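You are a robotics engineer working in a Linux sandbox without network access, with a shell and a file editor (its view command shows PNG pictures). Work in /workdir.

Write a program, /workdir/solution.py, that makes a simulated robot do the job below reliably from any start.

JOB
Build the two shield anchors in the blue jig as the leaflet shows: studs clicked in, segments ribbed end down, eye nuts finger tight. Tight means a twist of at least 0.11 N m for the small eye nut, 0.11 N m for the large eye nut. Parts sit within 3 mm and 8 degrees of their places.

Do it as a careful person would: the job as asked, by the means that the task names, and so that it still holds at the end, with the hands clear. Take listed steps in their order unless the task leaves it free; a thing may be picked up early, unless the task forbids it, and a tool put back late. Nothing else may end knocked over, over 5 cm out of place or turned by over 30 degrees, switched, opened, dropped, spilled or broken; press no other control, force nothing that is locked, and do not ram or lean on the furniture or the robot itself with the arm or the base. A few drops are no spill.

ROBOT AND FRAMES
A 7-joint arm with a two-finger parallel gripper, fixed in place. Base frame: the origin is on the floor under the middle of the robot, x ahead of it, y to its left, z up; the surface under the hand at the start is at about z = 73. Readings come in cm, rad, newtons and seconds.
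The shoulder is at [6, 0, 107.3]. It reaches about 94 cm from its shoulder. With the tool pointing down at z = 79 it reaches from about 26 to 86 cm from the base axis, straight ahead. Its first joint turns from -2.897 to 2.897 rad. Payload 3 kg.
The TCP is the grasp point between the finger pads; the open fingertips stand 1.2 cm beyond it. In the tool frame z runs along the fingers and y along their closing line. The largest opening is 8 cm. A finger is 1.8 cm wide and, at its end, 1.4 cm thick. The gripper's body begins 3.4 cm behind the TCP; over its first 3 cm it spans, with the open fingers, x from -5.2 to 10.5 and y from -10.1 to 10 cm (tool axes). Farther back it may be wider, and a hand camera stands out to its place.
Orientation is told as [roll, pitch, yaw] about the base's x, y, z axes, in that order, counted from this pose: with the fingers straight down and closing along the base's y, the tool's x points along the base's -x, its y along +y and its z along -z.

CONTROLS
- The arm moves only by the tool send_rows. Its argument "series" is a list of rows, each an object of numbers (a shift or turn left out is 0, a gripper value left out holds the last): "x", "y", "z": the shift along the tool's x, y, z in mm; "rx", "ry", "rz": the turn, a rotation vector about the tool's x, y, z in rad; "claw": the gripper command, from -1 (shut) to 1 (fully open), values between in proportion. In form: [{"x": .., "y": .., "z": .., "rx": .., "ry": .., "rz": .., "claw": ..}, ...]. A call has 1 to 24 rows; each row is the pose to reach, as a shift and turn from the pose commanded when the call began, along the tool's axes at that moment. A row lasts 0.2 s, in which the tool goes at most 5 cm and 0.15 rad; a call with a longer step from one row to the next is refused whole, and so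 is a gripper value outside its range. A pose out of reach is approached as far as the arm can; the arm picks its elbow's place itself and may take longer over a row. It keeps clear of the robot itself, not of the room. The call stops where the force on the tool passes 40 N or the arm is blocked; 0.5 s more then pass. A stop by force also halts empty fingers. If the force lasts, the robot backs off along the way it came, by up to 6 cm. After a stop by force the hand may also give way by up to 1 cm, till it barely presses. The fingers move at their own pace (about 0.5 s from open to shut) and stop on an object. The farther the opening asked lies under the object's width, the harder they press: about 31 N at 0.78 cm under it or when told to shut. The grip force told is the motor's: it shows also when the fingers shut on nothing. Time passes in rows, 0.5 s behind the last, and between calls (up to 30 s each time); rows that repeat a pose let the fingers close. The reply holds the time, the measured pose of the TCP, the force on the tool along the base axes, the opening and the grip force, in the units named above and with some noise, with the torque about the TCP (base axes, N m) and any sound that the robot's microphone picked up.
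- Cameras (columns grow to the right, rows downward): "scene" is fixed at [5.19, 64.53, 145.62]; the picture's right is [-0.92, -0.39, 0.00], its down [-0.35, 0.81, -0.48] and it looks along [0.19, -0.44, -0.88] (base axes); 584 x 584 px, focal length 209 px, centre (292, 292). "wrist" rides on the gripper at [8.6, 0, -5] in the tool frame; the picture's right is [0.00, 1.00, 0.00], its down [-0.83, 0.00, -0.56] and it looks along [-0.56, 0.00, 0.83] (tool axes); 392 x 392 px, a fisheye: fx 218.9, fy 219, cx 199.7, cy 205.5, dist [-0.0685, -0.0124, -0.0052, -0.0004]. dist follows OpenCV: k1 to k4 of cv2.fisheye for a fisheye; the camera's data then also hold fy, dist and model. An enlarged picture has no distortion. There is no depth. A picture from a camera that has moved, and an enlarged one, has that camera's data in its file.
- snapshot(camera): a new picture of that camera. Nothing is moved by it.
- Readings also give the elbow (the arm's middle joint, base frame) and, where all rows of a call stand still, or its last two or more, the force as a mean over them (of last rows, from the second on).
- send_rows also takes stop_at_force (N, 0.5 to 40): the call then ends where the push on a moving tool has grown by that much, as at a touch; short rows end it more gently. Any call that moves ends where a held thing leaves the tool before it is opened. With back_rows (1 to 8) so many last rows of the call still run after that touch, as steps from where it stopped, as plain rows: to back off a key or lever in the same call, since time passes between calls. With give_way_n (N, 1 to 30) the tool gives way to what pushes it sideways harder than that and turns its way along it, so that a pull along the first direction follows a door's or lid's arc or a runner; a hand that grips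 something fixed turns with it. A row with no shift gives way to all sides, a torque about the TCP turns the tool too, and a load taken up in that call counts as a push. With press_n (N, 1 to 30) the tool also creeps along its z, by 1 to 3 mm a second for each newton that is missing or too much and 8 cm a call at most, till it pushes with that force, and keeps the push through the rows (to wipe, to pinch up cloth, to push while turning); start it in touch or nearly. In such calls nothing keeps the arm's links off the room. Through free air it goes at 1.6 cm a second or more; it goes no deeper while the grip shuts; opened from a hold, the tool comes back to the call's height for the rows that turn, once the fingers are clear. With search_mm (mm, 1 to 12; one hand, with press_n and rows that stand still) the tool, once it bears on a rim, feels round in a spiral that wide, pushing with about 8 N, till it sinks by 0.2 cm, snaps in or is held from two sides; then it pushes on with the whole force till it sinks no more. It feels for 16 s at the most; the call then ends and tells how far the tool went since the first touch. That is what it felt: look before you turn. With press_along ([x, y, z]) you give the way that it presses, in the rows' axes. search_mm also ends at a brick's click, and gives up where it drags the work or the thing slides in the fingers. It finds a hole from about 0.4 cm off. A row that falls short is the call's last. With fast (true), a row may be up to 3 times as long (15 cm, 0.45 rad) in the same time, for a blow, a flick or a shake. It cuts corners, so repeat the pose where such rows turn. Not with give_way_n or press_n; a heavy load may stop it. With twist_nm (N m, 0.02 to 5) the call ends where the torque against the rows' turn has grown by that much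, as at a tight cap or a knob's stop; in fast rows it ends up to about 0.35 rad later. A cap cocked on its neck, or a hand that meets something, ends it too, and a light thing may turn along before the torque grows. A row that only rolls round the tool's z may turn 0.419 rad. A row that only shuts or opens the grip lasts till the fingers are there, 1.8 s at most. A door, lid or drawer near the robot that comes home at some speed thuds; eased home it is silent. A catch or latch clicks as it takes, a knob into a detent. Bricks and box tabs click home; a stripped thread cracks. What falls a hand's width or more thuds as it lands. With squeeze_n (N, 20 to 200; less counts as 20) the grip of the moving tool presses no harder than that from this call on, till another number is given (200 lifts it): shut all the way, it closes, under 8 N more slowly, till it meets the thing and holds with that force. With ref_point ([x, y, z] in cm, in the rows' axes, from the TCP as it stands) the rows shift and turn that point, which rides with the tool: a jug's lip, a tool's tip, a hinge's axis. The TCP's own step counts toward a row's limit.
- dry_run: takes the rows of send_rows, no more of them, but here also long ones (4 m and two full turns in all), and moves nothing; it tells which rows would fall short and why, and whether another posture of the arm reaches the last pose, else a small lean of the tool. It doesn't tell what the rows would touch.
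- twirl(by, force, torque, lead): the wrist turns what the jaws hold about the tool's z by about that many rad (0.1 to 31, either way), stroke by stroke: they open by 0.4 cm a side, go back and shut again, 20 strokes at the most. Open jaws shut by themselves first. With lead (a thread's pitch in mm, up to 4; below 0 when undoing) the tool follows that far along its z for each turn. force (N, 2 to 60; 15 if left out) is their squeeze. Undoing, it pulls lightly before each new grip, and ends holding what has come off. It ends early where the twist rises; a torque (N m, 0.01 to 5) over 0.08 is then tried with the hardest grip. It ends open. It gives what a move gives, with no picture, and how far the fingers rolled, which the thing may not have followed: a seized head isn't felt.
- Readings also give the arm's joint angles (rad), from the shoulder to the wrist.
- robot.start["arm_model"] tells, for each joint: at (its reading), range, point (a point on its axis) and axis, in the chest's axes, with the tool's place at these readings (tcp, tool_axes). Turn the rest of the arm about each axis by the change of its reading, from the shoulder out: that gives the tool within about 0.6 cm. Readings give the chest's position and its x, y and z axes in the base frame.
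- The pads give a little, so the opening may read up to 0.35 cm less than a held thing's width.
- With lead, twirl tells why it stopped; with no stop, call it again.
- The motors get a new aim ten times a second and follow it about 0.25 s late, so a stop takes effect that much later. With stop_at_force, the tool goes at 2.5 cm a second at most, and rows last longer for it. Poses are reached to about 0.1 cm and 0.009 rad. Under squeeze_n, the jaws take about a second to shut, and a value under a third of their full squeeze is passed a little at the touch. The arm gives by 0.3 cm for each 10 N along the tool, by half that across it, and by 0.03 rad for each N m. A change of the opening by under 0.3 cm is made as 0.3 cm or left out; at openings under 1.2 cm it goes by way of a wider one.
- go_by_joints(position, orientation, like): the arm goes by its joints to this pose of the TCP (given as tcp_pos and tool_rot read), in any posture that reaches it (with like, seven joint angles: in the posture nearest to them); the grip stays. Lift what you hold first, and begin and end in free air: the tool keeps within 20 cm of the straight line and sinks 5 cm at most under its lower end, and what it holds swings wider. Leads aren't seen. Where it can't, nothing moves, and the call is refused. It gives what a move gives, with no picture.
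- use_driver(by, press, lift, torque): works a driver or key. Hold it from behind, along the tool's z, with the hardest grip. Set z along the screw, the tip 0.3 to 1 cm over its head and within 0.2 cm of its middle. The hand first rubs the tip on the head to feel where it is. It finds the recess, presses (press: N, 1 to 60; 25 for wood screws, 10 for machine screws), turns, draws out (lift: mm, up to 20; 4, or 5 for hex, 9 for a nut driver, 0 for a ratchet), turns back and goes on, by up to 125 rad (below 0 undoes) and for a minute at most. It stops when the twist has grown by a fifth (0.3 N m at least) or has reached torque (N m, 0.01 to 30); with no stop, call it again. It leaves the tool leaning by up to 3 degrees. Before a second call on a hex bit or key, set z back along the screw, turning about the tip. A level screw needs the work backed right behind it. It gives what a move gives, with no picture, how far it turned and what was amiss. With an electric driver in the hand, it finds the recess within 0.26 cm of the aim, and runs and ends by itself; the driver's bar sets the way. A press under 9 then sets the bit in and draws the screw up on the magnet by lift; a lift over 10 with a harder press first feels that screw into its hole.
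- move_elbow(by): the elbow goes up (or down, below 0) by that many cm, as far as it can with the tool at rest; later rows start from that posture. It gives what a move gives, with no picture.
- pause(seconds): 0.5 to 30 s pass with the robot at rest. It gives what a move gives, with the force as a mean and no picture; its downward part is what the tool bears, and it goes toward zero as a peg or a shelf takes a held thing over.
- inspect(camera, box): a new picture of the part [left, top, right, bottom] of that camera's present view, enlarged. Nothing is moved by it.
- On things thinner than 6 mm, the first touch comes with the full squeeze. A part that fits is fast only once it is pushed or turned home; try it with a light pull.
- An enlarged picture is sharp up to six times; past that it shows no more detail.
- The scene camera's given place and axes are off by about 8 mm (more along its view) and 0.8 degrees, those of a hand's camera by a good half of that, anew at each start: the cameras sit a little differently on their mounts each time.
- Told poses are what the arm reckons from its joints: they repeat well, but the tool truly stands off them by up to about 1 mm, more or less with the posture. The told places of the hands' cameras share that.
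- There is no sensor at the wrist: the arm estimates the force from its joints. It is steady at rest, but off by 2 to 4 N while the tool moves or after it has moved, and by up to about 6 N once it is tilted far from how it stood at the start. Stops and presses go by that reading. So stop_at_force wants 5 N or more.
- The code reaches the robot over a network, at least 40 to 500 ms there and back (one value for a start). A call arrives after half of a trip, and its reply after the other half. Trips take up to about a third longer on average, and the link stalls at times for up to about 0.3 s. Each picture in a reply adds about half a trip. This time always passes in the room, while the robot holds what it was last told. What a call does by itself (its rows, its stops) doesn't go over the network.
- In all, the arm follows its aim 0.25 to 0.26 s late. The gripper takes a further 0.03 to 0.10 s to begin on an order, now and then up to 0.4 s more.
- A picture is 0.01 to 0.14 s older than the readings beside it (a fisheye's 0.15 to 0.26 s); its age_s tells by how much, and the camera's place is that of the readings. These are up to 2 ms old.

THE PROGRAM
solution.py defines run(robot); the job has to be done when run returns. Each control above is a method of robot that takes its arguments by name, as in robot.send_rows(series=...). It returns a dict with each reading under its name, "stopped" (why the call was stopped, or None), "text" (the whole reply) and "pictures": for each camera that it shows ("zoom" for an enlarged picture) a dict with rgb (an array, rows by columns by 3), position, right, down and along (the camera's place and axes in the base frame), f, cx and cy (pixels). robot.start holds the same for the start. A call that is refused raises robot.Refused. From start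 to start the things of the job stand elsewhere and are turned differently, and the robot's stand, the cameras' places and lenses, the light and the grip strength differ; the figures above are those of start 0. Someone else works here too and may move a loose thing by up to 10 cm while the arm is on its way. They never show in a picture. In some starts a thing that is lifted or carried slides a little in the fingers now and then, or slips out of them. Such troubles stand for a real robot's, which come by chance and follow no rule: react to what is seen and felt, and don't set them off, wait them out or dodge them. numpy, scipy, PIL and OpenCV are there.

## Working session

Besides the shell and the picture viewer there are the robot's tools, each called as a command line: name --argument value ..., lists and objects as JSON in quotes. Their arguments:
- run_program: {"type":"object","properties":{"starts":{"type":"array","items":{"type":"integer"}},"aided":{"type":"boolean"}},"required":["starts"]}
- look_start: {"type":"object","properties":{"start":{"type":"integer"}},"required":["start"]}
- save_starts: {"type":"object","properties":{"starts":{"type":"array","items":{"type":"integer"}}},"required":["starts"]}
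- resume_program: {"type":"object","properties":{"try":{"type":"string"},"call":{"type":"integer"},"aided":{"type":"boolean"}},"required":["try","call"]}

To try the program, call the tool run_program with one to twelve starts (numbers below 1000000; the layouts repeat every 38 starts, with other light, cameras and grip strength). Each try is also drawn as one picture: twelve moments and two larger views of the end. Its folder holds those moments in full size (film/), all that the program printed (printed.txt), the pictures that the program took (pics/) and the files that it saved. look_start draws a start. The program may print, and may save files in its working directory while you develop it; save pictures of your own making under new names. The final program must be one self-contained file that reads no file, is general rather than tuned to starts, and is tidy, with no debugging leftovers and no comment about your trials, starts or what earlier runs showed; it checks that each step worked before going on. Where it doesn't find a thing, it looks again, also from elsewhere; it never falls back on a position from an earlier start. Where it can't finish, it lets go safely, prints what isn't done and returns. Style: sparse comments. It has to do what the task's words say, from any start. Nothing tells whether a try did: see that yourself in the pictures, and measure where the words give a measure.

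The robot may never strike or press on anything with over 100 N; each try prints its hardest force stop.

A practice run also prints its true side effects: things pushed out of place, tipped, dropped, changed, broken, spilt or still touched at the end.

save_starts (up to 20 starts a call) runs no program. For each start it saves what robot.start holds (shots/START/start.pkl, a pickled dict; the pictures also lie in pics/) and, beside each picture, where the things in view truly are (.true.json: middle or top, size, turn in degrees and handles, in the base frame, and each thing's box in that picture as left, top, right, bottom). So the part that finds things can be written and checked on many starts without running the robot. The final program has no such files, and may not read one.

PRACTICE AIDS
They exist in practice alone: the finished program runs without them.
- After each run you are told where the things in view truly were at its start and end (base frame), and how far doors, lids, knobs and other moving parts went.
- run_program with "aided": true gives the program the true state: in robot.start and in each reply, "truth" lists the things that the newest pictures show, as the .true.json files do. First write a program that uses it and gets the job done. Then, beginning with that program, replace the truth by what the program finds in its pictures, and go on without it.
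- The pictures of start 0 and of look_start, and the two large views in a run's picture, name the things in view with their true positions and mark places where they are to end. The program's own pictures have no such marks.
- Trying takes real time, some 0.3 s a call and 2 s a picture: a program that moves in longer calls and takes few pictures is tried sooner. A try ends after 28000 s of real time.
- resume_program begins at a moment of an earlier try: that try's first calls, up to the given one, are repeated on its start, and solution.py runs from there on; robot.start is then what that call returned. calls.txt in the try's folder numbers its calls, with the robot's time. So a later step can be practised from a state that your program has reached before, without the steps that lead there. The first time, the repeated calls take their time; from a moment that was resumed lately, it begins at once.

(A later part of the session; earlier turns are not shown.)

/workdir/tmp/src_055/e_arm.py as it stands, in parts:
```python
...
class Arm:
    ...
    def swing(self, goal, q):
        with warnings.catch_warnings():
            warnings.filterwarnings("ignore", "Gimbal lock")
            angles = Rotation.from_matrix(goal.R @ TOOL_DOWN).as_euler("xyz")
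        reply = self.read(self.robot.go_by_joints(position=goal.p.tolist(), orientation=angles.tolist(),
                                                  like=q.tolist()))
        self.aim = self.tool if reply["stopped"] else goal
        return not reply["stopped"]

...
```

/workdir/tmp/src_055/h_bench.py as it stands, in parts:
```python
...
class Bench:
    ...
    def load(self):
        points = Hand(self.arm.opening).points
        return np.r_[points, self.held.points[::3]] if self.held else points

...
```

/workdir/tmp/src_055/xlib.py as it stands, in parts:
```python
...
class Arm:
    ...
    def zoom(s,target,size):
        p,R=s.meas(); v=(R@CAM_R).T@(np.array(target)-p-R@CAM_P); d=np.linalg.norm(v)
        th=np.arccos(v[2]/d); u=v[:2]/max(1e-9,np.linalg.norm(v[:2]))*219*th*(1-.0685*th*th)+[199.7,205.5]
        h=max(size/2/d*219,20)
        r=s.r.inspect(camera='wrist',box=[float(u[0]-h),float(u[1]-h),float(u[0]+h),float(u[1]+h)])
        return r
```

run_program --starts '[223,224,225,226,227,228,229,230,231,232,233,234]'

```text
start 223: the program ran to its end; ended at 1068 s after 808 calls; force stops 0; side effects: none; picture: runs/055_start223/film.png
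truly, at the start (base frame, cm): small shield segment middle [31.1, 64.6, 77.6], turned -45.0 degrees; small shield segment middle [34.6, 61.0, 77.6], turned -45.0 degrees; small shield segment middle [38.1, 57.5, 77.6], turned -45.0 degrees; small spring band middle [24.7, 61.7, 74.4], turned -24.0 degrees; small shield ferrule middle [18.3, 43.3, 73.6], turned -79.0 degrees; small shield washer middle [36.2, 47.9, 74.8], turned -45.0 degrees; large shield segment middle [68.1, 35.7, 77.3], turned 2.0 degrees; large shield segment middle [66.2, 12.8, 78.2], turned -3.0 degrees; large shield segment middle [71.4, -5.9, 77.3], turned -110.0 degrees; large spring band middle [53.6, 2.8, 73.5], turned -49.0 degrees; large shield ferrule middle [51.5, 12.3, 74.1], turned -174.0 degrees; large shield washer middle [73.3, 9.7, 74.8], turned -37.0 degrees; small cone stud middle [42.3, 53.1, 79.3], turned -45.0 degrees; small eye nut middle [42.0, 45.2, 74.6], turned 120.0 degrees; large cone stud middle [78.6, 15.7, 80.1], turned -37.0 degrees; large eye nut middle [87.9, 7.0, 74.5], turned -54.0 degrees
truly, at the end (base frame, cm): small spring band middle [45.3, 38.2, 80.2], turned 27.0 degrees; small shield washer middle [45.3, 38.2, 83.7], turned -61.0 degrees; large shield segment middle [53.3, 29.3, 80.3], turned 75.0 degrees; large shield segment middle [54.8, 27.8, 80.3], turned -165.0 degrees; large spring band middle [54.5, 29.0, 80.2], turned -32.0 degrees; large shield ferrule middle [54.5, 29.0, 84.2], turned 82.0 degrees; large shield washer middle [54.5, 29.0, 84.9], turned -17.0 degrees; small cone stud middle [45.3, 38.2, 79.8], turned -58.0 degrees; small eye nut middle [45.3, 38.2, 86.9], turned 175.0 degrees; large cone stud middle [54.4, 29.0,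 80.6], turned -15.0 degrees; large eye nut middle [54.4, 29.0, 88.8], turned 40.0 degrees; shield anchor leaflet middle [58.6, 61.6, 86.3], turned -47.0 degrees; large shield parts board middle [67.8, 13.9, 74.3], turned -37.0 degrees
Both anchors are built and tight.

start 224: the program ran to its end; ended at 1289 s after 818 calls; force stops 0; side effects: none; picture: runs/055_start224/film.png
truly, at the start (base frame, cm): small shield segment middle [23.4, 72.9, 77.6], turned -45.0 degrees; small shield segment middle [26.9, 69.4, 77.6], turned -45.0 degrees; small shield segment middle [30.5, 65.8, 77.6], turned -45.0 degrees; small spring band middle [41.7, 57.4, 73.5], turned 62.0 degrees; small shield ferrule middle [16.1, 71.2, 74.2], turned 24.0 degrees; small shield washer middle [28.6, 56.2, 74.8], turned -45.0 degrees; large shield segment middle [58.4, 43.8, 77.3], turned 138.0 degrees; large shield segment middle [68.2, 29.2, 78.2], turned -32.0 degrees; large shield segment middle [71.4, 22.9, 78.2], turned 64.0 degrees; large spring band middle [57.0, 26.0, 74.4], turned -118.0 degrees; large shield ferrule middle [34.7, 34.3, 73.6], turned -28.0 degrees; large shield washer middle [72.8, 16.7, 74.8], turned -32.0 degrees; small cone stud middle [34.6, 61.5, 79.3], turned -45.0 degrees; small eye nut middle [24.0, 42.6, 74.2], turned -165.0 degrees; large cone stud middle [77.5, 23.3, 80.1], turned -32.0 degrees; large eye nut middle [61.3, 12.2, 75.0], turned 136.0 degrees
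truly, at the end (base frame, cm): small shield segment middle [40.7, 49.1, 79.7], turned 75.0 degrees; small spring band middle [41.7, 48.8, 80.2], turned -144.0 degrees; large shield segment middle [49.7, 39.9, 80.3], turned 75.0 degrees; large shield segment middle [51.2, 38.4, 80.3], turned -165.0 degrees; large spring band middle [50.9, 39.6, 80.2], turned -104.0 degrees; large shield ferrule middle [50.9, 39.6, 84.2], turned -28.0 degrees; large shield washer middle [50.9, 39.6, 84.9], turned 0.0 degrees; small eye nut middle [41.7, 48.8, 86.9], turned -78.0 degrees; large cone stud middle [50.9, 39.6, 80.6], turned 0.0 degrees; large eye nut middle [50.9, 39.6, 88.8], turned 38.0 degrees; shield anchor leaflet middle [55.2, 71.9, 86.3], turned -31.0 degrees; small shield parts board middle [23.7, 61.2, 74.3], turned -45.0 degrees
Both anchors are built and tight.

start 225: the program ran to its end; ended at 1138 s after 871 calls; force stops 0; side effects: none; picture: runs/055_start225/film.png
truly, at the start (base frame, cm): small shield segment middle [24.1, 80.2, 77.6], turned -45.0 degrees; small shield segment middle [27.6, 76.7, 77.6], turned -45.0 degrees; small shield segment middle [31.2, 73.1, 77.6], turned -45.0 degrees; small spring band middle [25.3, 67.9, 74.4], turned -64.0 degrees; small shield ferrule middle [23.6, 39.6, 73.6], turned 18.0 degrees; small shield washer middle [29.3, 63.5, 74.8], turned -45.0 degrees; large shield segment middle [30.5, 38.1, 77.3], turned 173.0 degrees; large shield segment middle [43.3, 53.5, 77.3], turned -115.0 degrees; large shield segment middle [66.5, 30.8, 77.3], turned 26.0 degrees; large spring band middle [50.5, 47.3, 73.5], turned 49.0 degrees; large shield ferrule middle [60.5, 37.4, 73.6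], turned 108.0 degrees; large shield washer middle [63.5, 13.3, 74.8], turned -42.0 degrees; small cone stud middle [35.3, 68.8, 79.3], turned -45.0 degrees; small eye nut middle [10.2, 49.4, 74.2], turned -92.0 degrees; large cone stud middle [69.2, 18.9, 80.1], turned -42.0 degrees; large eye nut middle [77.5, 31.3, 74.5], turned -174.0 degrees
truly, at the end (base frame, cm): small shield segment middle [35.4, 49.5, 79.7], turned -47.0 degrees; small shield segment middle [34.9, 47.8, 79.7], turned -164.0 degrees; small spring band middle [34.7, 48.8, 80.2], turned -29.0 degrees; small shield washer middle [34.7, 48.8, 83.7], turned -61.0 degrees; large shield segment middle [42.7, 39.9, 80.3], turned 75.0 degrees; large shield segment middle [44.1, 38.4, 80.3], turned -165.0 degrees; large spring band middle [43.9, 39.6, 80.2], turned -167.0 degrees; large shield ferrule middle [43.9, 39.7, 84.2], turned 123.0 degrees; large shield washer middle [43.8, 39.6, 84.9], turned -16.0 degrees; small cone stud middle [34.6, 48.8, 79.8], turned -61.0 degrees; small eye nut middle [34.6, 48.8, 86.9], turned -160.0 degrees; large cone stud middle [43.8, 39.6, 80.6], turned -14.0 degrees; large eye nut middle [43.8, 39.6, 88.8], turned 69.0 degrees; shield anchor leaflet middle [64.5, 57.0, 86.3], turned -44.0 degrees
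the small washer slipped out
Both anchors are built and tight.

start 226: the program ran to its end; ended at 1173 s after 835 calls; force stops 0; side effects: none; picture: runs/055_start226/film.png
truly, at the start (base frame, cm): small shield segment middle [21.5, 72.8, 77.6], turned -47.0 degrees; small shield segment middle [24.9, 69.1, 77.6], turned -47.0 degrees; small shield segment middle [28.3, 65.5, 77.6], turned -47.0 degrees; small spring band middle [8.7, 58.1, 74.3], turned 118.0 degrees; small shield ferrule middle [26.0, 37.3, 73.6], turned -156.0 degrees; small shield washer middle [26.2, 55.9, 74.8], turned -47.0 degrees; large shield segment middle [43.5, 58.6, 77.3], turned -9.0 degrees; large shield segment middle [64.3, 31.8, 78.2], turned -38.0 degrees; large shield segment middle [68.2, 28.7, 78.2], turned -38.0 degrees; large spring band middle [73.7, 39.6, 73.5], turned -117.0 degrees; large shield ferrule middle [76.9, 8.1, 73.6], turned 133.0 degrees; large shield washer middle [67.6, 19.0, 74.8], turned -38.0 degrees; small cone stud middle [32.3, 61.0, 79.3], turned -47.0 degrees; small eye nut middle [37.2, 39.6, 74.2], turned -166.0 degrees; large cone stud middle [72.9, 25.0, 80.1], turned -38.0 degrees; large eye nut middle [64.0, 9.7, 75.3], turned -1.0 degrees
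truly, at the end (base frame, cm): small shield segment middle [42.0, 47.8, 79.7], turned -165.0 degrees; small spring band middle [41.7, 48.8, 80.2], turned -16.0 degrees; small shield washer middle [41.7, 48.8, 83.7], turned -60.0 degrees; large shield segment middle [51.2, 38.4, 80.3], turned -165.0 degrees; large shield segment middle [49.7, 39.9, 80.3], turned 75.0 degrees; large spring band middle [50.9, 39.6, 80.2], turned -119.0 degrees; large shield ferrule middle [50.9, 39.7, 84.2], turned -166.0 degrees; large shield washer middle [50.9, 39.7, 84.9], turned -17.0 degrees; small eye nut middle [41.7, 48.8, 86.9], turned -77.0 degrees; large cone stud middle [50.9, 39.6, 80.6], turned -14.0 degrees; large eye nut middle [50.9, 39.6, 88.8], turned 43.0 degrees; shield anchor leaflet middle [61.5, 69.4, 86.3], turned -48.0 degrees; large shield parts board middle [62.1, 23.3, 74.3], turned -38.0 degrees
the small washer slipped out
Both anchors are built and tight.

start 227: the program ran to its end; ended at 1254 s after 912 calls; force stops 0; side effects: none; picture: runs/055_start227/film.png
truly, at the start (base frame, cm): small shield segment middle [26.9, 55.2, 77.6], turned -45.0 degrees; small shield segment middle [30.5, 51.7, 77.6], turned -45.0 degrees; small shield segment middle [34.0, 48.2, 77.6], turned -45.0 degrees; small spring band middle [35.0, 18.6, 73.5], turned -5.0 degrees; small shield ferrule middle [31.9, 57.9, 73.6], turned -137.0 degrees; small shield washer middle [32.2, 38.5, 74.8], turned -45.0 degrees; large shield segment middle [44.1, 16.2, 77.3], turned -165.0 degrees; large shield segment middle [61.0, 11.5, 78.2], turned 86.0 degrees; large shield segment middle [87.2, 8.3, 77.3], turned -172.0 degrees; large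 spring band middle [46.1, 10.6, 73.5], turned -125.0 degrees; large shield ferrule middle [59.4, 28.5, 73.6], turned 128.0 degrees; large shield washer middle [71.8, -1.1, 74.8], turned -45.0 degrees; small cone stud middle [38.2, 43.8, 79.3], turned -45.0 degrees; small eye nut middle [55.1, 38.1, 74.2], turned 129.0 degrees; large cone stud middle [77.8, 4.2, 80.1], turned -45.0 degrees; large eye nut middle [65.3, -8.0, 75.3], turned -64.0 degrees
truly, at the end (base frame, cm): small shield segment middle [45.5, 30.1, 79.7], turned -165.0 degrees; small spring band middle [45.2, 31.2, 80.2], turned 43.0 degrees; small shield washer middle [45.2, 31.1, 83.7], turned -61.0 degrees; large shield segment middle [61.7, 26.0, 73.6], turned -162.0 degrees; large shield segment middle [54.8, 20.7, 80.3], turned -166.0 degrees; large shield segment middle [53.3, 22.2, 80.3], turned 75.0 degrees; large spring band middle [54.3, 21.8, 80.2], turned -135.0 degrees; large shield ferrule middle [54.5, 21.9, 84.2], turned 114.0 degrees; large shield washer middle [54.5, 22.0, 84.9], turned -16.0 degrees; small eye nut middle [45.3, 31.1, 86.9], turned -111.0 degrees; large eye nut middle [54.4, 21.9, 88.8], turned 25.0 degrees; shield anchor leaflet middle [67.0, 45.8, 86.3], turned -46.0 degrees; large shield parts board middle [66.8, 3.9, 74.3], turned -45.0 degrees
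the large ferrule has moved
Both anchors are built and tight.

start 228: the program ran to its end; ended at 1212 s after 828 calls; force stops 0; side effects: none; picture: runs/055_start228/film.png
truly, at the start (base frame, cm): small shield segment middle [-1.1, 51.7, 77.6], turned -2.0 degrees; small shield segment middle [3.9, 51.5, 77.6], turned -2.0 degrees; small shield segment middle [8.9, 51.3, 77.6], turned -2.0 degrees; small spring band middle [0.1, 75.1, 73.5], turned -161.0 degrees; small shield ferrule middle [44.0, 30.5, 73.6], turned 108.0 degrees; small shield washer middle [14.1, 43.0, 74.8], turned -2.0 degrees; large shield segment middle [36.1, 37.6, 77.3], turned 93.0 degrees; large shield segment middle [39.2, 56.2, 77.3], turned -148.0 degrees; large shield segment middle [73.7, 38.4, 78.2], turned 94.0 degrees; large spring band middle [68.6, 43.5, 74.4], turned -138.0 degrees; large shield ferrule middle [51.0, 38.1, 73.6], turned 33.0 degrees; large shield washer middle [76.8, 44.1, 74.8], turned -16.0 degrees; small cone stud middle [14.9, 51.0, 79.3], turned -2.0 degrees; small eye nut middle [29.7, 39.6, 74.2], turned 97.0 degrees; large cone stud middle [79.6, 51.6, 80.1], turned -16.0 degrees; large eye nut middle [71.2, 29.9, 74.7], turned -17.0 degrees
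truly, at the end (base frame, cm): small shield segment middle [30.9, 48.5, 79.7], turned -120.0 degrees; small spring band middle [30.0, 49.0, 80.2], turned -46.0 degrees; small shield washer middle [30.0, 49.0, 83.7], turned -15.0 degrees; large shield segment middle [41.9, 48.4, 80.3], turned 121.0 degrees; large shield segment middle [44.1, 48.4, 80.3], turned -121.0 degrees; large spring band middle [43.0, 49.1, 80.2], turned -107.0 degrees; large shield ferrule middle [43.0, 49.1, 84.2], turned 62.0 degrees; large shield washer middle [43.0, 49.0, 84.9], turned 30.0 degrees; small cone stud middle [30.0, 49.0, 79.8], turned -16.0 degrees; small eye nut middle [30.0, 49.0, 86.9], turned -114.0 degrees; large eye nut middle [43.0, 49.0, 88.8], turned 54.0 degrees
Both anchors are built and tight.

start 229: the program ran to its end; ended at 1135 s after 820 calls; force stops 0; side effects: none; picture: runs/055_start229/film.png
truly, at the start (base frame, cm): small shield segment middle [33.7, 67.1, 77.6], turned -42.0 degrees; small shield segment middle [37.4, 63.7, 77.6], turned -42.0 degrees; small shield segment middle [41.1, 60.4, 77.6], turned -42.0 degrees; small spring band middle [21.5, 42.5, 73.5], turned 40.0 degrees; small shield ferrule middle [36.8, 43.7, 74.5], turned 50.0 degrees; small shield washer middle [39.8, 50.7, 74.8], turned -42.0 degrees; large shield segment middle [62.4, 37.2, 77.3], turned -64.0 degrees; large shield segment middle [66.8, 12.7, 78.2], turned -23.0 degrees; large shield segment middle [72.2, 13.4, 78.2], turned -29.0 degrees; large spring band middle [46.3, 14.7, 73.5], turned -170.0 degrees; large shield ferrule middle [48.3, 22.7, 73.6], turned 40.0 degrees; large shield washer middle [73.1, 3.6, 74.8],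 turned -29.0 degrees; small cone stud middle [45.5, 56.3, 79.3], turned -42.0 degrees; small eye nut middle [43.0, 29.1, 74.2], turned 138.0 degrees; large cone stud middle [77.4, 10.4, 80.1], turned -29.0 degrees; large eye nut middle [66.5, -6.5, 75.0], turned 29.0 degrees
truly, at the end (base frame, cm): small spring band middle [45.3, 38.1, 80.2], turned 6.0 degrees; small shield washer middle [45.3, 38.2, 83.7], turned -31.0 degrees; large shield segment middle [54.8, 27.8, 80.3], turned -165.0 degrees; large shield segment middle [53.3, 29.3, 80.3], turned 75.0 degrees; large spring band middle [54.5, 29.0, 80.2], turned -165.0 degrees; large shield ferrule middle [54.5, 29.0, 84.2], turned -4.0 degrees; large shield washer middle [54.5, 29.0, 84.9], turned -1.0 degrees; small eye nut middle [45.3, 38.2, 86.9], turned -98.0 degrees; large cone stud middle [54.4, 29.0, 80.6], turned -15.0 degrees; large eye nut middle [54.4, 29.0, 88.8], turned 40.0 degrees
Both anchors are built and tight.

start 230: the program ran to its end; ended at 1596 s after 940 calls; force stops 0; side effects: none; picture: runs/055_start230/film.png
truly, at the start (base frame, cm): small shield segment middle [35.1, 58.3, 77.6], turned -41.0 degrees; small shield segment middle [38.9, 54.9, 77.6], turned -41.0 degrees; small shield segment middle [42.6, 51.6, 77.6], turned -41.0 degrees; small spring band middle [47.0, 59.3, 73.5], turned 79.0 degrees; small shield ferrule middle [66.2, 42.5, 73.6], turned -167.0 degrees; small shield washer middle [41.4, 41.9, 74.8], turned -41.0 degrees; large shield segment middle [56.5, 20.9, 77.3], turned 83.0 degrees; large shield segment middle [60.3, 3.6, 77.3], turned -136.0 degrees; large shield segment middle [90.1, -3.6, 77.3], turned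 3.0 degrees; large spring band middle [70.3, 18.7, 74.4], turned 111.0 degrees; large shield ferrule middle [71.4, 36.1, 73.6], turned 132.0 degrees; large shield washer middle [82.3, 6.5, 74.8], turned -57.0 degrees; small cone stud middle [47.1, 47.6, 79.3], turned -41.0 degrees; small eye nut middle [58.2, 50.0, 74.2], turned -69.0 degrees; large cone stud middle [89.3, 10.5, 80.1], turned -57.0 degrees; large eye nut middle [73.9, -8.0, 74.5], turned 150.0 degrees
truly, at the end (base frame, cm): small spring band middle [55.9, 34.7, 80.2], turned 49.0 degrees; small shield washer middle [55.9, 34.7, 83.7], turned -61.0 degrees; large shield segment middle [65.4, 24.3, 80.3], turned -165.0 degrees; large shield segment middle [63.9, 25.8, 80.3], turned 75.0 degrees; large spring band middle [65.1, 25.5, 80.2], turned 103.0 degrees; large shield ferrule middle [65.1, 25.5, 84.2], turned -168.0 degrees; large shield washer middle [65.1, 25.5, 84.9], turned -30.0 degrees; small eye nut middle [55.9, 34.7, 86.9], turned -111.0 degrees; large eye nut middle [65.0, 25.5, 88.8], turned 27.0 degrees; large shield parts board middle [78.5, 12.3, 74.3], turned -57.0 degrees; shield anchor leaflet middle [79.9, 54.6, 86.3], turned -48.0 degrees
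the small segment has turned in the fingers
the large band has moved
Both anchors are built and tight.

start 231: the program ran to its end; ended at 1177 s after 862 calls; force stops 0; side effects: none; picture: runs/055_start231/film.png
truly, at the start (base frame, cm): small shield segment middle [33.2, 57.5, 77.6], turned -51.0 degrees; small shield segment middle [36.3, 53.6, 77.6], turned -51.0 degrees; small shield segment middle [39.5, 49.7, 77.6], turned -51.0 degrees; small spring band middle [51.1, 55.5, 73.5], turned -24.0 degrees; small shield ferrule middle [19.0, 49.2, 74.5], turned -49.0 degrees; small shield washer middle [36.6, 40.3, 74.8], turned -51.0 degrees; large shield segment middle [68.6, 40.7, 77.3], turned -76.0 degrees; large shield segment middle [72.5, 15.6, 78.2], turned -36.0 degrees; large shield segment middle [93.4, 10.2, 77.3], turned -51.0 degrees; large spring band middle [89.4, 1.5, 73.5], turned 168.0 degrees; large shield ferrule middle [69.8, 33.0, 73.6], turned -144.0 degrees; large shield washer middle [75.4, 3.8, 74.8], turned -47.0 degrees; small cone stud middle [43.2, 45.0, 79.3], turned -51.0 degrees; small eye nut middle [47.6, 30.6, 74.2], turned 141.0 degrees; large cone stud middle [81.6, 8.9, 80.1], turned -47.0 degrees; large eye nut middle [73.8, -6.6, 74.6], turned -41.0 degrees
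truly, at the end (base frame, cm): small shield segment middle [52.6, 37.2, 79.7], turned -165.0 degrees; small spring band middle [52.3, 38.3, 80.2], turned -36.0 degrees; small shield washer middle [52.3, 38.2, 83.7], turned -60.0 degrees; large shield segment middle [60.4, 29.3, 80.3], turned 75.0 degrees; large shield segment middle [61.9, 27.8, 80.3], turned -167.0 degrees; large spring band middle [61.5, 28.9, 80.2], turned -147.0 degrees; large shield ferrule middle [61.6, 29.0, 84.2], turned -145.0 degrees; large shield washer middle [61.5, 29.1, 84.9], turned -16.0 degrees; small cone stud middle [52.3, 38.2, 79.8], turned -59.0 degrees; small eye nut middle [52.3, 38.2, 86.9], turned 174.0 degrees; large eye nut middle [61.5, 29.0, 88.8], turned 24.0 degrees; shield anchor leaflet middle [78.6, 53.7, 86.3], turned -51.0 degrees; large shield parts board middle [70.7, 9.0, 74.3], turned -47.0 degrees; small shield parts board middle [32.2, 45.8, 74.3], turned -51.0 degrees
the large segment has turned in the fingers
Both anchors are built and tight.

start 232: the program ran to its end; ended at 1064 s after 809 calls; force stops 0; side effects: none; picture: runs/055_start232/film.png
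truly, at the start (base frame, cm): small shield segment middle [23.2, 65.0, 77.6], turned -43.0 degrees; small shield segment middle [26.8, 61.5, 77.6], turned -43.0 degrees; small shield segment middle [30.4, 58.1, 77.6], turned -43.0 degrees; small spring band middle [35.8, 67.7, 73.5], turned -144.0 degrees; small shield ferrule middle [47.0, 56.4, 73.6], turned 36.0 degrees; small shield washer middle [28.9, 48.4, 74.8], turned -43.0 degrees; large shield segment middle [40.4, 37.3, 77.3], turned 152.0 degrees; large shield segment middle [54.0, 7.5, 77.3], turned -144.0 degrees; large shield segment middle [86.1, 24.6, 77.3], turned -27.0 degrees; large spring band middle [63.0, 41.1, 73.5], turned -167.0 degrees; large shield ferrule middle [43.8, 24.8, 73.6], turned 164.0 degrees; large shield washer middle [71.8, 13.1, 74.8], turned -45.0 degrees; small cone stud middle [34.7, 53.9, 79.3], turned -43.0 degrees; small eye nut middle [25.2, 37.3, 74.7], turned -23.0 degrees; large cone stud middle [77.8, 18.4, 80.1], turned -45.0 degrees; large eye nut middle [59.8, 17.4, 75.4], turned 62.0 degrees
truly, at the end (base frame, cm): small shield segment middle [44.3, 45.6, 79.7], turned 75.0 degrees; small spring band middle [45.2, 45.3, 80.2], turned -160.0 degrees; small shield washer middle [45.2, 45.2, 83.7], turned -60.0 degrees; large shield segment middle [54.7, 34.9, 80.3], turned -165.0 degrees; large shield segment middle [53.3, 36.4, 80.3], turned 74.0 degrees; large spring band middle [54.5, 36.0, 80.2], turned -178.0 degrees; large shield ferrule middle [54.5, 36.0, 84.2], turned 164.0 degrees; large shield washer middle [54.5, 36.1, 84.9], turned -30.0 degrees; small cone stud middle [45.2, 45.3, 79.8], turned -59.0 degrees; small eye nut middle [45.2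, 45.3, 86.9], turned -173.0 degrees; large cone stud middle [54.4, 36.1, 80.6], turned -30.0 degrees; large eye nut middle [54.4, 36.1, 88.8], turned 40.0 degrees; shield anchor leaflet middle [72.1, 57.2, 86.3], turned -53.0 degrees; large shield parts board middle [66.8, 18.0, 74.3], turned -45.0 degrees
Both anchors are built and tight.

start 233: the program ran to its end; ended at 1038 s after 784 calls; force stops 0; side effects: none; picture: runs/055_start233/film.png
truly, at the start (base frame, cm): small shield segment middle [24.1, 60.0, 77.6], turned -40.0 degrees; small shield segment middle [27.9, 56.8, 77.6], turned -40.0 degrees; small shield segment middle [31.7, 53.6, 77.6], turned -40.0 degrees; small spring band middle [12.7, 51.6, 74.3], turned 37.0 degrees; small shield ferrule middle [38.3, 60.0, 73.6], turned 55.0 degrees; small shield washer middle [30.7, 43.8, 74.8], turned -40.0 degrees; large shield segment middle [56.2, 14.8, 78.2], turned -173.0 degrees; large shield segment middle [67.7, 13.8, 78.2], turned -85.0 degrees; large shield segment middle [81.4, 19.3, 77.3], turned -135.0 degrees; large spring band middle [63.5, 36.5, 73.5], turned 170.0 degrees; large shield ferrule middle [74.2, 21.9, 73.6], turned -36.0 degrees; large shield washer middle [69.1, 1.9, 74.8], turned -54.0 degrees; small cone stud middle [36.3, 49.6, 79.3], turned -40.0 degrees; small eye nut middle [39.4, 25.2, 74.2], turned -93.0 degrees; large cone stud middle [75.8, 6.2, 80.1], turned -54.0 degrees; large eye nut middle [75.0, -5.8, 74.5], turned -51.0 degrees
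truly, at the end (base frame, cm): small shield segment middle [44.3, 38.4, 79.7], turned 75.0 degrees; small spring band middle [45.3, 38.2, 80.2], turned -14.0 degrees; small shield washer middle [45.3, 38.2, 83.7], turned -60.0 degrees; large shield segment middle [54.8, 27.8, 80.3], turned -166.0 degrees; large shield segment middle [53.3, 29.3, 80.3], turned 75.0 degrees; large spring band middle [54.4, 29.0, 80.2], turned 173.0 degrees; large shield ferrule middle [54.5, 29.0, 84.2], turned -21.0 degrees; large shield washer middle [54.4, 29.0, 84.9], turned -30.0 degrees; small eye nut middle [45.2, 38.2, 86.9], turned -93.0 degrees; large eye nut middle [54.4, 29.0, 88.8], turned 26.0 degrees; shield anchor leaflet middle [73.4, 51.0, 86.3], turned -44.0 degrees
Both anchors are built and tight.

start 234: the program ran to its end; ended at 1387 s after 813 calls; force stops 0; side effects: none; picture: runs/055_start234/film.png
truly, at the start (base frame, cm): small shield segment middle [26.9, 69.4, 77.6], turned -45.0 degrees; small shield segment middle [30.5, 65.8, 77.6], turned -45.0 degrees; small shield segment middle [34.0, 62.3, 77.6], turned -45.0 degrees; small spring band middle [41.4, 40.9, 73.5], turned 28.0 degrees; small shield ferrule middle [31.8, 36.0, 73.6], turned 126.0 degrees; small shield washer middle [32.2, 52.7, 74.8], turned -45.0 degrees; large shield segment middle [38.7, 35.5, 77.3], turned -115.0 degrees; large shield segment middle [78.3, 27.2, 78.2], turned -53.0 degrees; large shield segment middle [81.3, 23.2, 78.2], turned -53.0 degrees; large spring band middle [50.8, 51.7, 73.5], turned -145.0 degrees; large shield ferrule middle [35.1, 28.0, 73.6], turned 97.0 degrees; large shield washer middle [78.0, 14.0,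 74.8], turned -53.0 degrees; small cone stud middle [38.2, 58.0, 79.3], turned -45.0 degrees; small eye nut middle [46.3, 68.6, 74.2], turned -28.0 degrees; large cone stud middle [84.8, 18.3, 80.1], turned -53.0 degrees; large eye nut middle [57.1, 9.7, 74.5], turned 173.0 degrees
truly, at the end (base frame, cm): small shield segment middle [44.3, 45.5, 79.7], turned 76.0 degrees; small spring band middle [45.3, 45.3, 80.2], turned 59.0 degrees; small shield washer middle [45.2, 45.3, 83.7], turned -61.0 degrees; large shield segment middle [54.8, 34.9, 80.3], turned -166.0 degrees; large shield segment middle [53.3, 36.4, 80.3], turned 75.0 degrees; large spring band middle [54.5, 36.1, 80.2], turned -174.0 degrees; large shield ferrule middle [54.5, 36.1, 84.2], turned 6.0 degrees; large shield washer middle [54.5, 36.1, 84.9], turned -31.0 degrees; small cone stud middle [45.3, 45.3, 79.8], turned -59.0 degrees; small eye nut middle [45.3, 45.3, 86.9], turned -98.0 degrees; large cone stud middle [54.4, 36.1, 80.6], turned -29.0 degrees; large eye nut middle [54.4, 36.1, 88.8], turned 41.0 degrees; shield anchor leaflet middle [77.3, 56.1, 86.3], turned -47.0 degrees; small shield parts board middle [27.2, 57.6, 74.3], turned -45.0 degrees
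Both anchors are built and tight.
```

```bash
cd /workdir; export OMP_NUM_THREADS=1; cat > tmp/near.py <<'EOF'
import sys,glob,json,numpy as np,cv2
run,x,y,z,a,b=sys.argv[1],*map(float,sys.argv[2:7]); step=int(sys.argv[7]) if len(sys.argv)>7 else 1
P=np.array([x,y,z]); ims=[]
for f in sorted(glob.glob(f'runs/{run}/pics/*.json'),key=lambda f:int(f.split('/')[-1].split('_')[0])):
    n=int(f.split('/')[-1].split('_')[0]); d=json.load(open(f))
    if not a<=n<=b or 'position' not in d: continue
    v=P-d['position']; im=cv2.imread(f[:-5]+'.png')
    u=np.array([v@d['right'],v@d['down']])/(v@d['along'])*d['f']+[d['cx'],d['cy']]
    if v@d['along']>0 and (u>0).all() and (u<im.shape[0]).all():
        im=cv2.resize(im,(200,200),interpolation=cv2.INTER_AREA)[::-1,::-1].copy(); cv2.putText(im,str(n),(3,16),0,.55,(0,255,255),2); ims.append(im)
ims=ims[::step][:35]; print(len(ims)); ims+=[0*ims[0]]*(-len(ims)%7)
cv2.imwrite('tmp/m.png',np.vstack([np.hstack(ims[i:i+7]) for i in range(0,len(ims),7)]))
EOF
ls runs/055_start227/pics | sort -n | tail -2; python tmp/near.py 055_start227 54.6 22.1 84 330 760
```

```text
969_zoom.json
969_zoom.png
19
```

View /workdir/tmp/m.png

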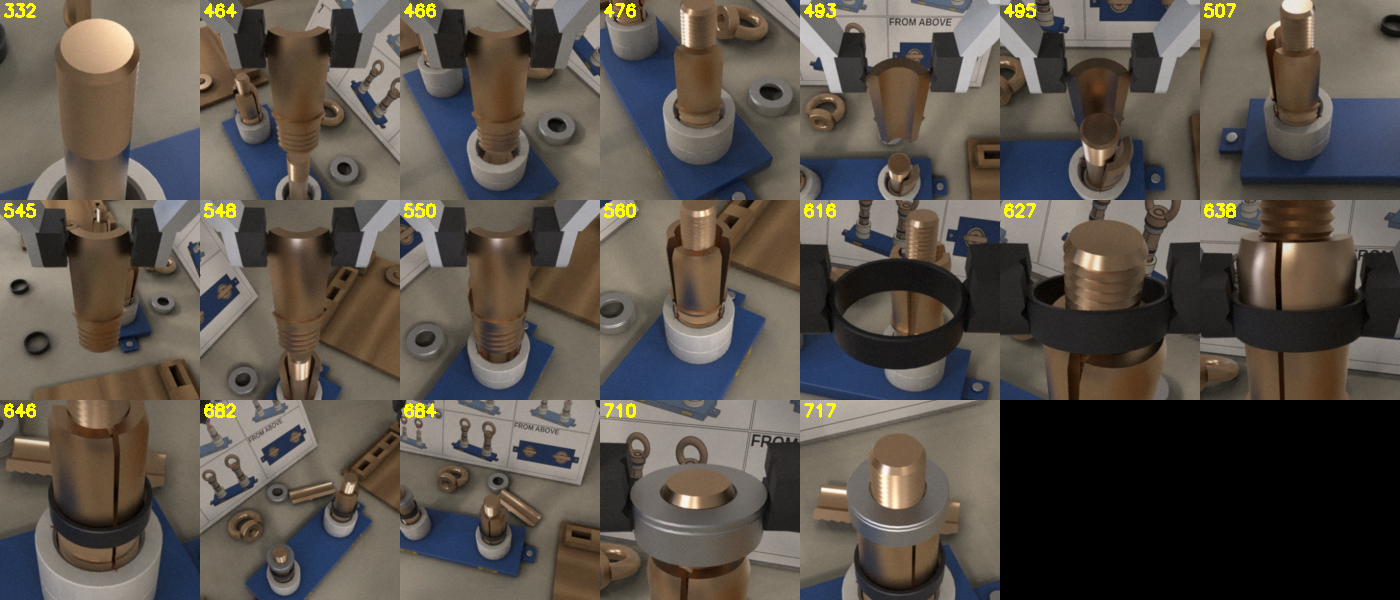

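```bash
cd /workdir; export OMP_NUM_THREADS=1; ls runs/055_start227/pics | sort -n | awk -F_ '$1>=555 && $1<=650' | grep png | tr '\n' ' '; echo; grep -c inspect runs/055_start227/calls.txt; python - <<'EOF'
import glob,cv2,numpy as np
R='runs/055_start227/'
pics=sorted(int(f.split('/')[-1].split('_')[0]) for f in glob.glob(R+'pics/*zoom.png'))
calls=[l.split() for l in open(R+'calls.txt') if l[0].isdigit()]
ins=[c for c in calls if c[3]=='inspect']
m=dict(zip([c[0] for c in ins],pics)); print(len(ins),len(pics))
on=False
for c in calls:
    if m.get(c[0])==550: on=True
    if on: print(f"{c[0]}:{c[1]}:{m.get(c[0],c[3][:2])}",end=' ')
    if m.get(c[0])==646: break
ims=[]
for n in [p for p in pics if 560<=p<=646]:
    im=cv2.resize(cv2.imread(R+f'pics/{n}_zoom.png'),(280,280),interpolation=cv2.INTER_AREA)[::-1,::-1].copy(); cv2.putText(im,str(n),(3,16),0,.55,(0,255,255),2); ims.append(im)
ims+=[0*ims[0]]*(-len(ims)%5)
cv2.imwrite('tmp/m.png',np.vstack([np.hstack(ims[i:i+5]) for i in range(0,len(ims),5)]))
EOF
```

```text
560_zoom.png 563_zoom.png 565_zoom.png 569_zoom.png 574_zoom.png 576_zoom.png 578_zoom.png 584_zoom.png 588_zoom.png 590_zoom.png 595_zoom.png 602_zoom.png 605_zoom.png 607_zoom.png 611_zoom.png 616_zoom.png 618_zoom.png 620_zoom.png 627_zoom.png 630_zoom.png 632_zoom.png 638_zoom.png 646_zoom.png 649_zoom.png 
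282
282 282
503:690.0:550 504:691.4:se 505:692.4:se 506:693.3:se 507:695.3:se 508:696.6:se 509:698.0:se 510:698.9:se 511:700.1:go 512:700.2:560 513:703.7:go 514:704.5:se 515:704.5:563 516:706.6:se 517:706.7:565 518:709.1:se 519:710.5:se 520:713.2:se 521:713.3:569 522:715.0:se 523:716.3:se 524:717.7:se 525:719.3:se 526:719.3:574 527:721.0:go 528:721.1:576 529:722.2:se 530:722.3:578 531:723.6:se 532:724.8:se 533:726.3:se 534:728.2:se 535:735.6:se 536:735.7:584 537:737.3:se 538:738.2:go 539:738.3:588 540:739.4:se 541:739.5:590 542:740.8:se 543:742.0:se 544:744.0:se 545:747.9:se 546:748.0:595 547:749.3:se 548:750.3:se 549:751.6:se 550:752.6:se 551:753.6:se 552:755.5:go 553:755.6:602 554:757.5:go 555:758.2:se 556:758.3:605 557:760.4:se 558:760.4:607 559:761.5:se 560:762.8:se 561:765.4:se 562:765.5:611 563:767.2:se 564:767.9:se 565:769.3:se 566:770.9:se 567:770.9:616 568:772.7:go 569:772.8:618 570:773.7:se 571:773.7:620 572:775.1:se 573:776.2:se 574:777.8:se 575:779.9:se 576:797.0:se 577:797.1:627 578:798.4:se 579:800.0:go 580:800.1:630 581:801.0:se 582:801.0:632 583:802.4:se 584:803.6:se 585:805.1:se 586:807.0:se 587:813.8:se 588:813.9:638 589:815.5:se 590:816.2:se 591:817.6:se 592:818.5:se 593:819.5:se 594:821.9:go 595:821.9:646 
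```

View /workdir/tmp/m.png

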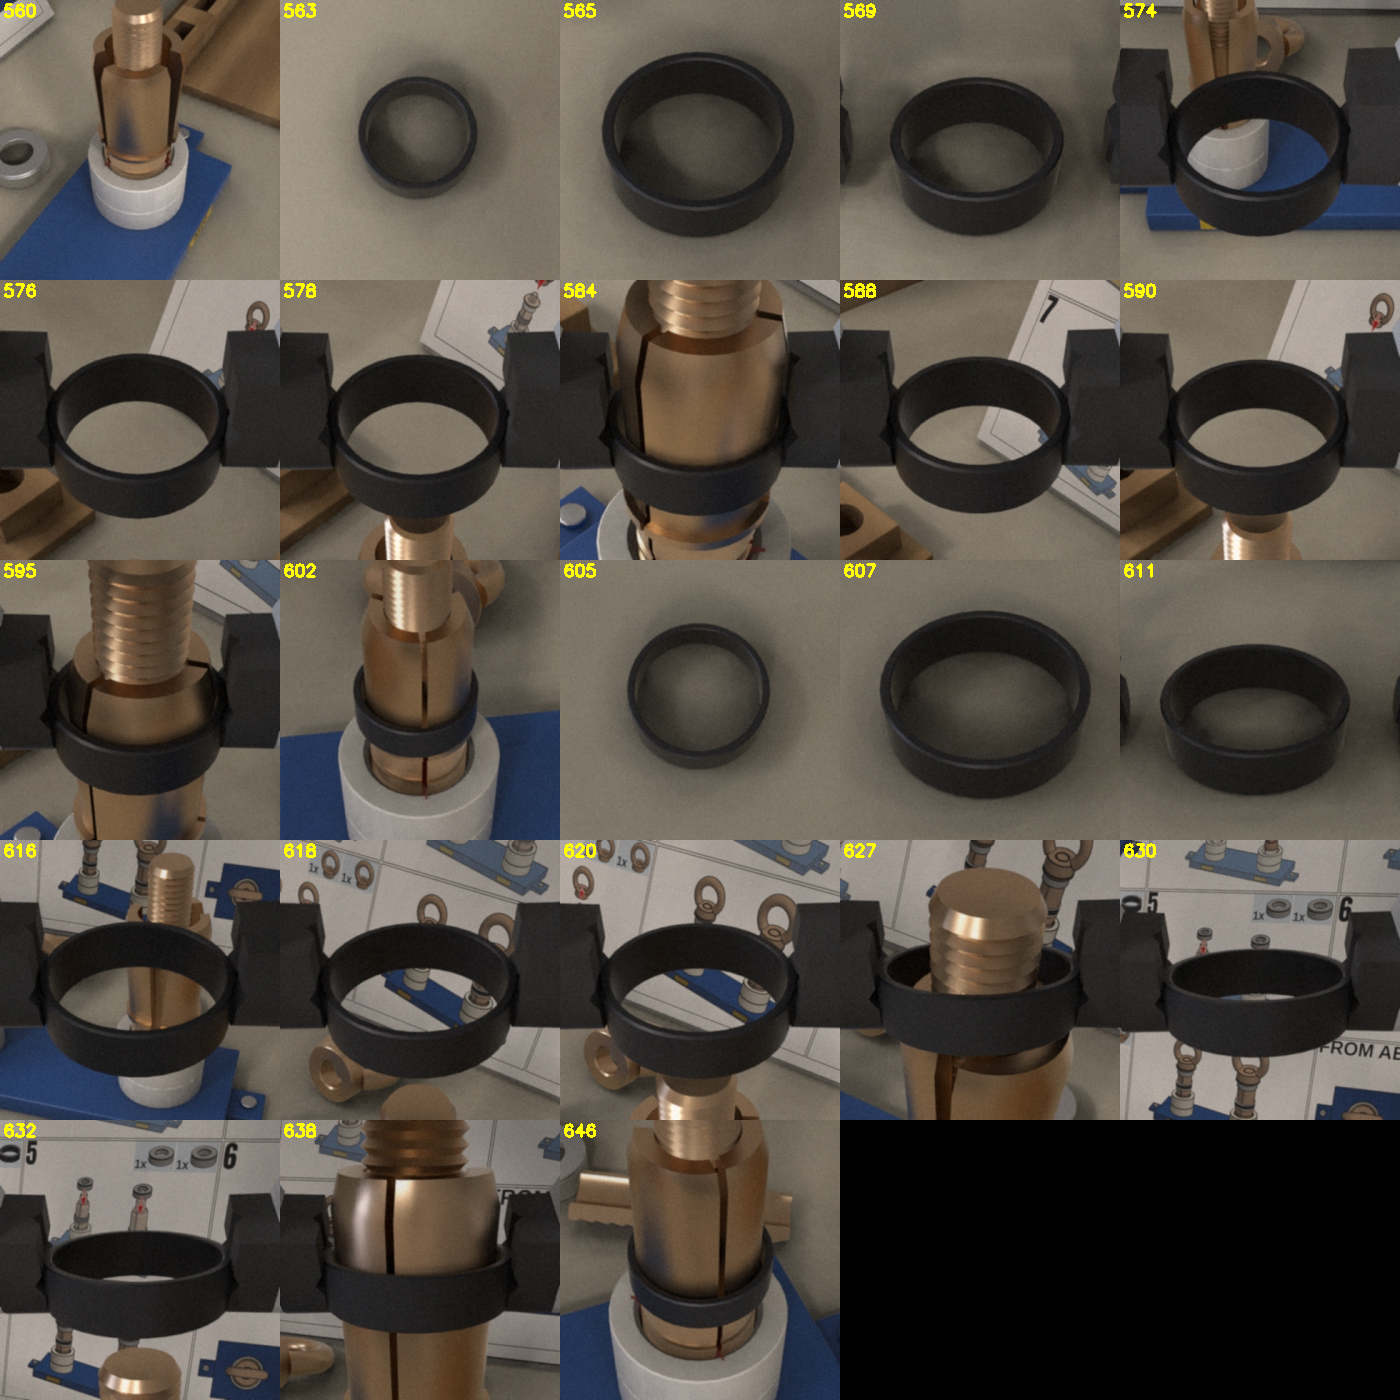

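```bash
cd /workdir; cp solution.py tmp/solution_055.py; cat > solution.py <<'EOF'
def run(robot):
    s=robot.start; print(s['text'])
    r=robot.snapshot(camera='wrist'); r2=robot.snapshot(camera='scene')
    for t in (r.get('truth') or [])+(r2.get('truth') or []):
        if t['name'] in('large shield segment','large spring band'): print(t['name'],t['centre'],t['tilt'],t['yaw'])
EOF
```

```text
(no output)
```

resume_program --try "055_start227" --call 576 --aided true

```text
start 227: the program ran to its end; ended at 797 s after 2 calls; force stops 0; side effects: sh band large is still touched; picture: runs/056_start227/film.png
truly, at the start (base frame, cm): small shield segment middle [26.9, 55.2, 77.6], turned -45.0 degrees; small shield segment middle [30.5, 51.7, 77.6], turned -45.0 degrees; small shield segment middle [34.0, 48.2, 77.6], turned -45.0 degrees; small spring band middle [35.0, 18.6, 73.5], turned -5.0 degrees; small shield ferrule middle [31.9, 57.9, 73.6], turned -137.0 degrees; small shield washer middle [32.2, 38.5, 74.8], turned -45.0 degrees; large shield segment middle [44.1, 16.2, 77.3], turned -165.0 degrees; large shield segment middle [61.0, 11.5, 78.2], turned 86.0 degrees; large shield segment middle [87.2, 8.3, 77.3], turned -172.0 degrees; large spring band middle [46.1, 10.6, 73.5], turned -125.0 degrees; large shield ferrule middle [59.4, 28.5, 73.6], turned 128.0 degrees; large shield washer middle [71.8, -1.1, 74.8], turned -45.0 degrees; small cone stud middle [38.2, 43.8, 79.3], turned -45.0 degrees; small eye nut middle [55.1, 38.1, 74.2], turned 129.0 degrees; large cone stud middle [77.8, 4.2, 80.1], turned -45.0 degrees; large eye nut middle [65.3, -8.0, 75.3], turned -64.0 degrees
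truly, at the end (base frame, cm): small shield segment middle [46.0, 31.9, 79.7], turned -46.0 degrees; small shield segment middle [45.5, 30.1, 79.7], turned -165.0 degrees; small shield segment middle [44.3, 31.4, 79.7], turned 76.0 degrees; small spring band middle [45.2, 31.2, 80.2], turned 43.0 degrees; small shield ferrule middle [31.9, 57.9, 73.6], turned -137.0 degrees; small shield washer middle [32.2, 38.5, 74.8], turned -45.0 degrees; large shield segment middle [54.8, 20.5, 80.3], turned -165.0 degrees; large shield segment middle [53.3, 22.2, 80.3], turned 76.0 degrees; large spring band middle [54.4, 22.0, 84.9], turned -121.0 degrees; large shield ferrule middle [59.4, 28.5, 73.6], turned 128.0 degrees; large shield washer middle [71.8, -1.1, 74.8], turned -45.0 degrees; small cone stud middle [45.3, 31.1, 79.8], turned -59.0 degrees; small eye nut middle [55.1, 38.1, 74.2], turned 129.0 degrees; large cone stud middle [54.4, 21.9, 80.6], turned -15.0 degrees; large eye nut middle [65.3, -8.0, 75.3], turned -64.0 degrees; large shield parts board middle [66.8, 3.9, 74.3], turned -45.0 degrees
t: 797.0
tcp_pos: [54.36, 22.09, 85.5]
tool_rot: [-0.044, -0.007, 1.299]
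wrist_force: [5.1, 8.8, 7.2]
mean force: [0.15, -0.78, 7.51]
moment: [-0.07, -0.17, 0.24]
gripper_width: 3.7
grip_force: 34.2
joint angles: [0.447, 0.302, -0.017, 2.316, -0.037, 0.485, -0.834]
elbow: [21.59, 7.42, 134.99]
joints allow a turn about the tool's z of: [3.665, -3.491]
the tool went since the first touch: [-0.13, 0.2, -0.46]
chest position: [-0.0, 0.02, 107.3]
chest axes: [[1.0, 0.0, 0.0], [0.0, 1.0, -0.0002], [0.0, 0.0002, 1.0]]
large shield segment [55.3, 22.8, 80.3] 0 -43.0
large shield segment [54.8, 20.5, 80.3] 4 -165.0
large shield segment [53.3, 22.2, 80.3] 0 76.0
large spring band [54.4, 22.0, 84.9] 17 -121.0
large shield segment [54.8, 20.5, 80.3] 4 -165.0
large shield segment [53.3, 22.2, 80.3] 0 76.0
large spring band [54.4, 22.0, 84.9] 17 -121.0
```

resume_program --try "055_start227" --call 586 --aided true

```text
start 227: the program ran to its end; ended at 807 s after 2 calls; force stops 0; side effects: sh seg large1 is still touched; sh band large is still touched; picture: runs/057_start227/film.png
truly, at the start (base frame, cm): small shield segment middle [26.9, 55.2, 77.6], turned -45.0 degrees; small shield segment middle [30.5, 51.7, 77.6], turned -45.0 degrees; small shield segment middle [34.0, 48.2, 77.6], turned -45.0 degrees; small spring band middle [35.0, 18.6, 73.5], turned -5.0 degrees; small shield ferrule middle [31.9, 57.9, 73.6], turned -137.0 degrees; small shield washer middle [32.2, 38.5, 74.8], turned -45.0 degrees; large shield segment middle [44.1, 16.2, 77.3], turned -165.0 degrees; large shield segment middle [61.0, 11.5, 78.2], turned 86.0 degrees; large shield segment middle [87.2, 8.3, 77.3], turned -172.0 degrees; large spring band middle [46.1, 10.6, 73.5], turned -125.0 degrees; large shield ferrule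 middle [59.4, 28.5, 73.6], turned 128.0 degrees; large shield washer middle [71.8, -1.1, 74.8], turned -45.0 degrees; small cone stud middle [38.2, 43.8, 79.3], turned -45.0 degrees; small eye nut middle [55.1, 38.1, 74.2], turned 129.0 degrees; large cone stud middle [77.8, 4.2, 80.1], turned -45.0 degrees; large eye nut middle [65.3, -8.0, 75.3], turned -64.0 degrees
truly, at the end (base frame, cm): small shield segment middle [46.0, 31.9, 79.7], turned -46.0 degrees; small shield segment middle [45.5, 30.1, 79.7], turned -165.0 degrees; small shield segment middle [44.3, 31.4, 79.7], turned 76.0 degrees; small spring band middle [45.2, 31.2, 80.2], turned 43.0 degrees; small shield ferrule middle [31.9, 57.9, 73.6], turned -137.0 degrees; small shield washer middle [32.2, 38.5, 74.8], turned -45.0 degrees; large shield segment middle [61.7, 26.0, 73.6], turned -162.0 degrees; large shield segment middle [54.8, 20.5, 80.3], turned -165.0 degrees; large shield segment middle [53.3, 22.2, 80.3], turned 76.0 degrees; large spring band middle [54.6, 22.0, 85.1], turned -134.0 degrees; large shield ferrule middle [61.7, 32.5, 73.6], turned 85.0 degrees; large shield washer middle [71.8, -1.1, 74.8], turned -45.0 degrees; small cone stud middle [45.3, 31.1, 79.8], turned -59.0 degrees; small eye nut middle [55.1, 38.1, 74.2], turned 129.0 degrees; large cone stud middle [54.4, 21.9, 80.6], turned -15.0 degrees; large eye nut middle [65.3, -8.0, 75.3], turned -64.0 degrees
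t: 807.0
tcp_pos: [54.48, 21.87, 85.79]
tool_rot: [0.012, -0.304, 1.044]
wrist_force: [-1.6, -1.3, 0.7]
moment: [-0.13, -0.07, 0.23]
gripper_width: 3.7
grip_force: 34.7
joint angles: [0.466, 0.279, -0.009, 2.396, 0.698, 0.279, -1.244]
elbow: [20.91, 7.38, 135.38]
joints allow a turn about the tool's z of: [3.491, -3.665]
chest position: [-0.0, 0.0, 107.3]
chest axes: [[1.0, 0.0, 0.0], [0.0, 1.0, 0.0], [0.0, 0.0, 1.0]]
stopped in row 6: the force on the tool changed by as much as was asked; the commanded pose now lies on the row's line, as far along as the tool got
large shield segment [61.7, 26.0, 73.6] 92 -162.0
large shield segment [54.8, 20.5, 80.3] 3 -165.0
large shield segment [53.3, 22.2, 80.3] 0 76.0
large spring band [54.6, 22.0, 85.1] 0 -134.0
large shield segment [61.7, 26.0, 73.6] 92 -162.0
large shield segment [54.8, 20.5, 80.3] 3 -165.0
large shield segment [53.3, 22.2, 80.3] 0 76.0
large spring band [54.6, 22.0, 85.1] 0 -134.0
```

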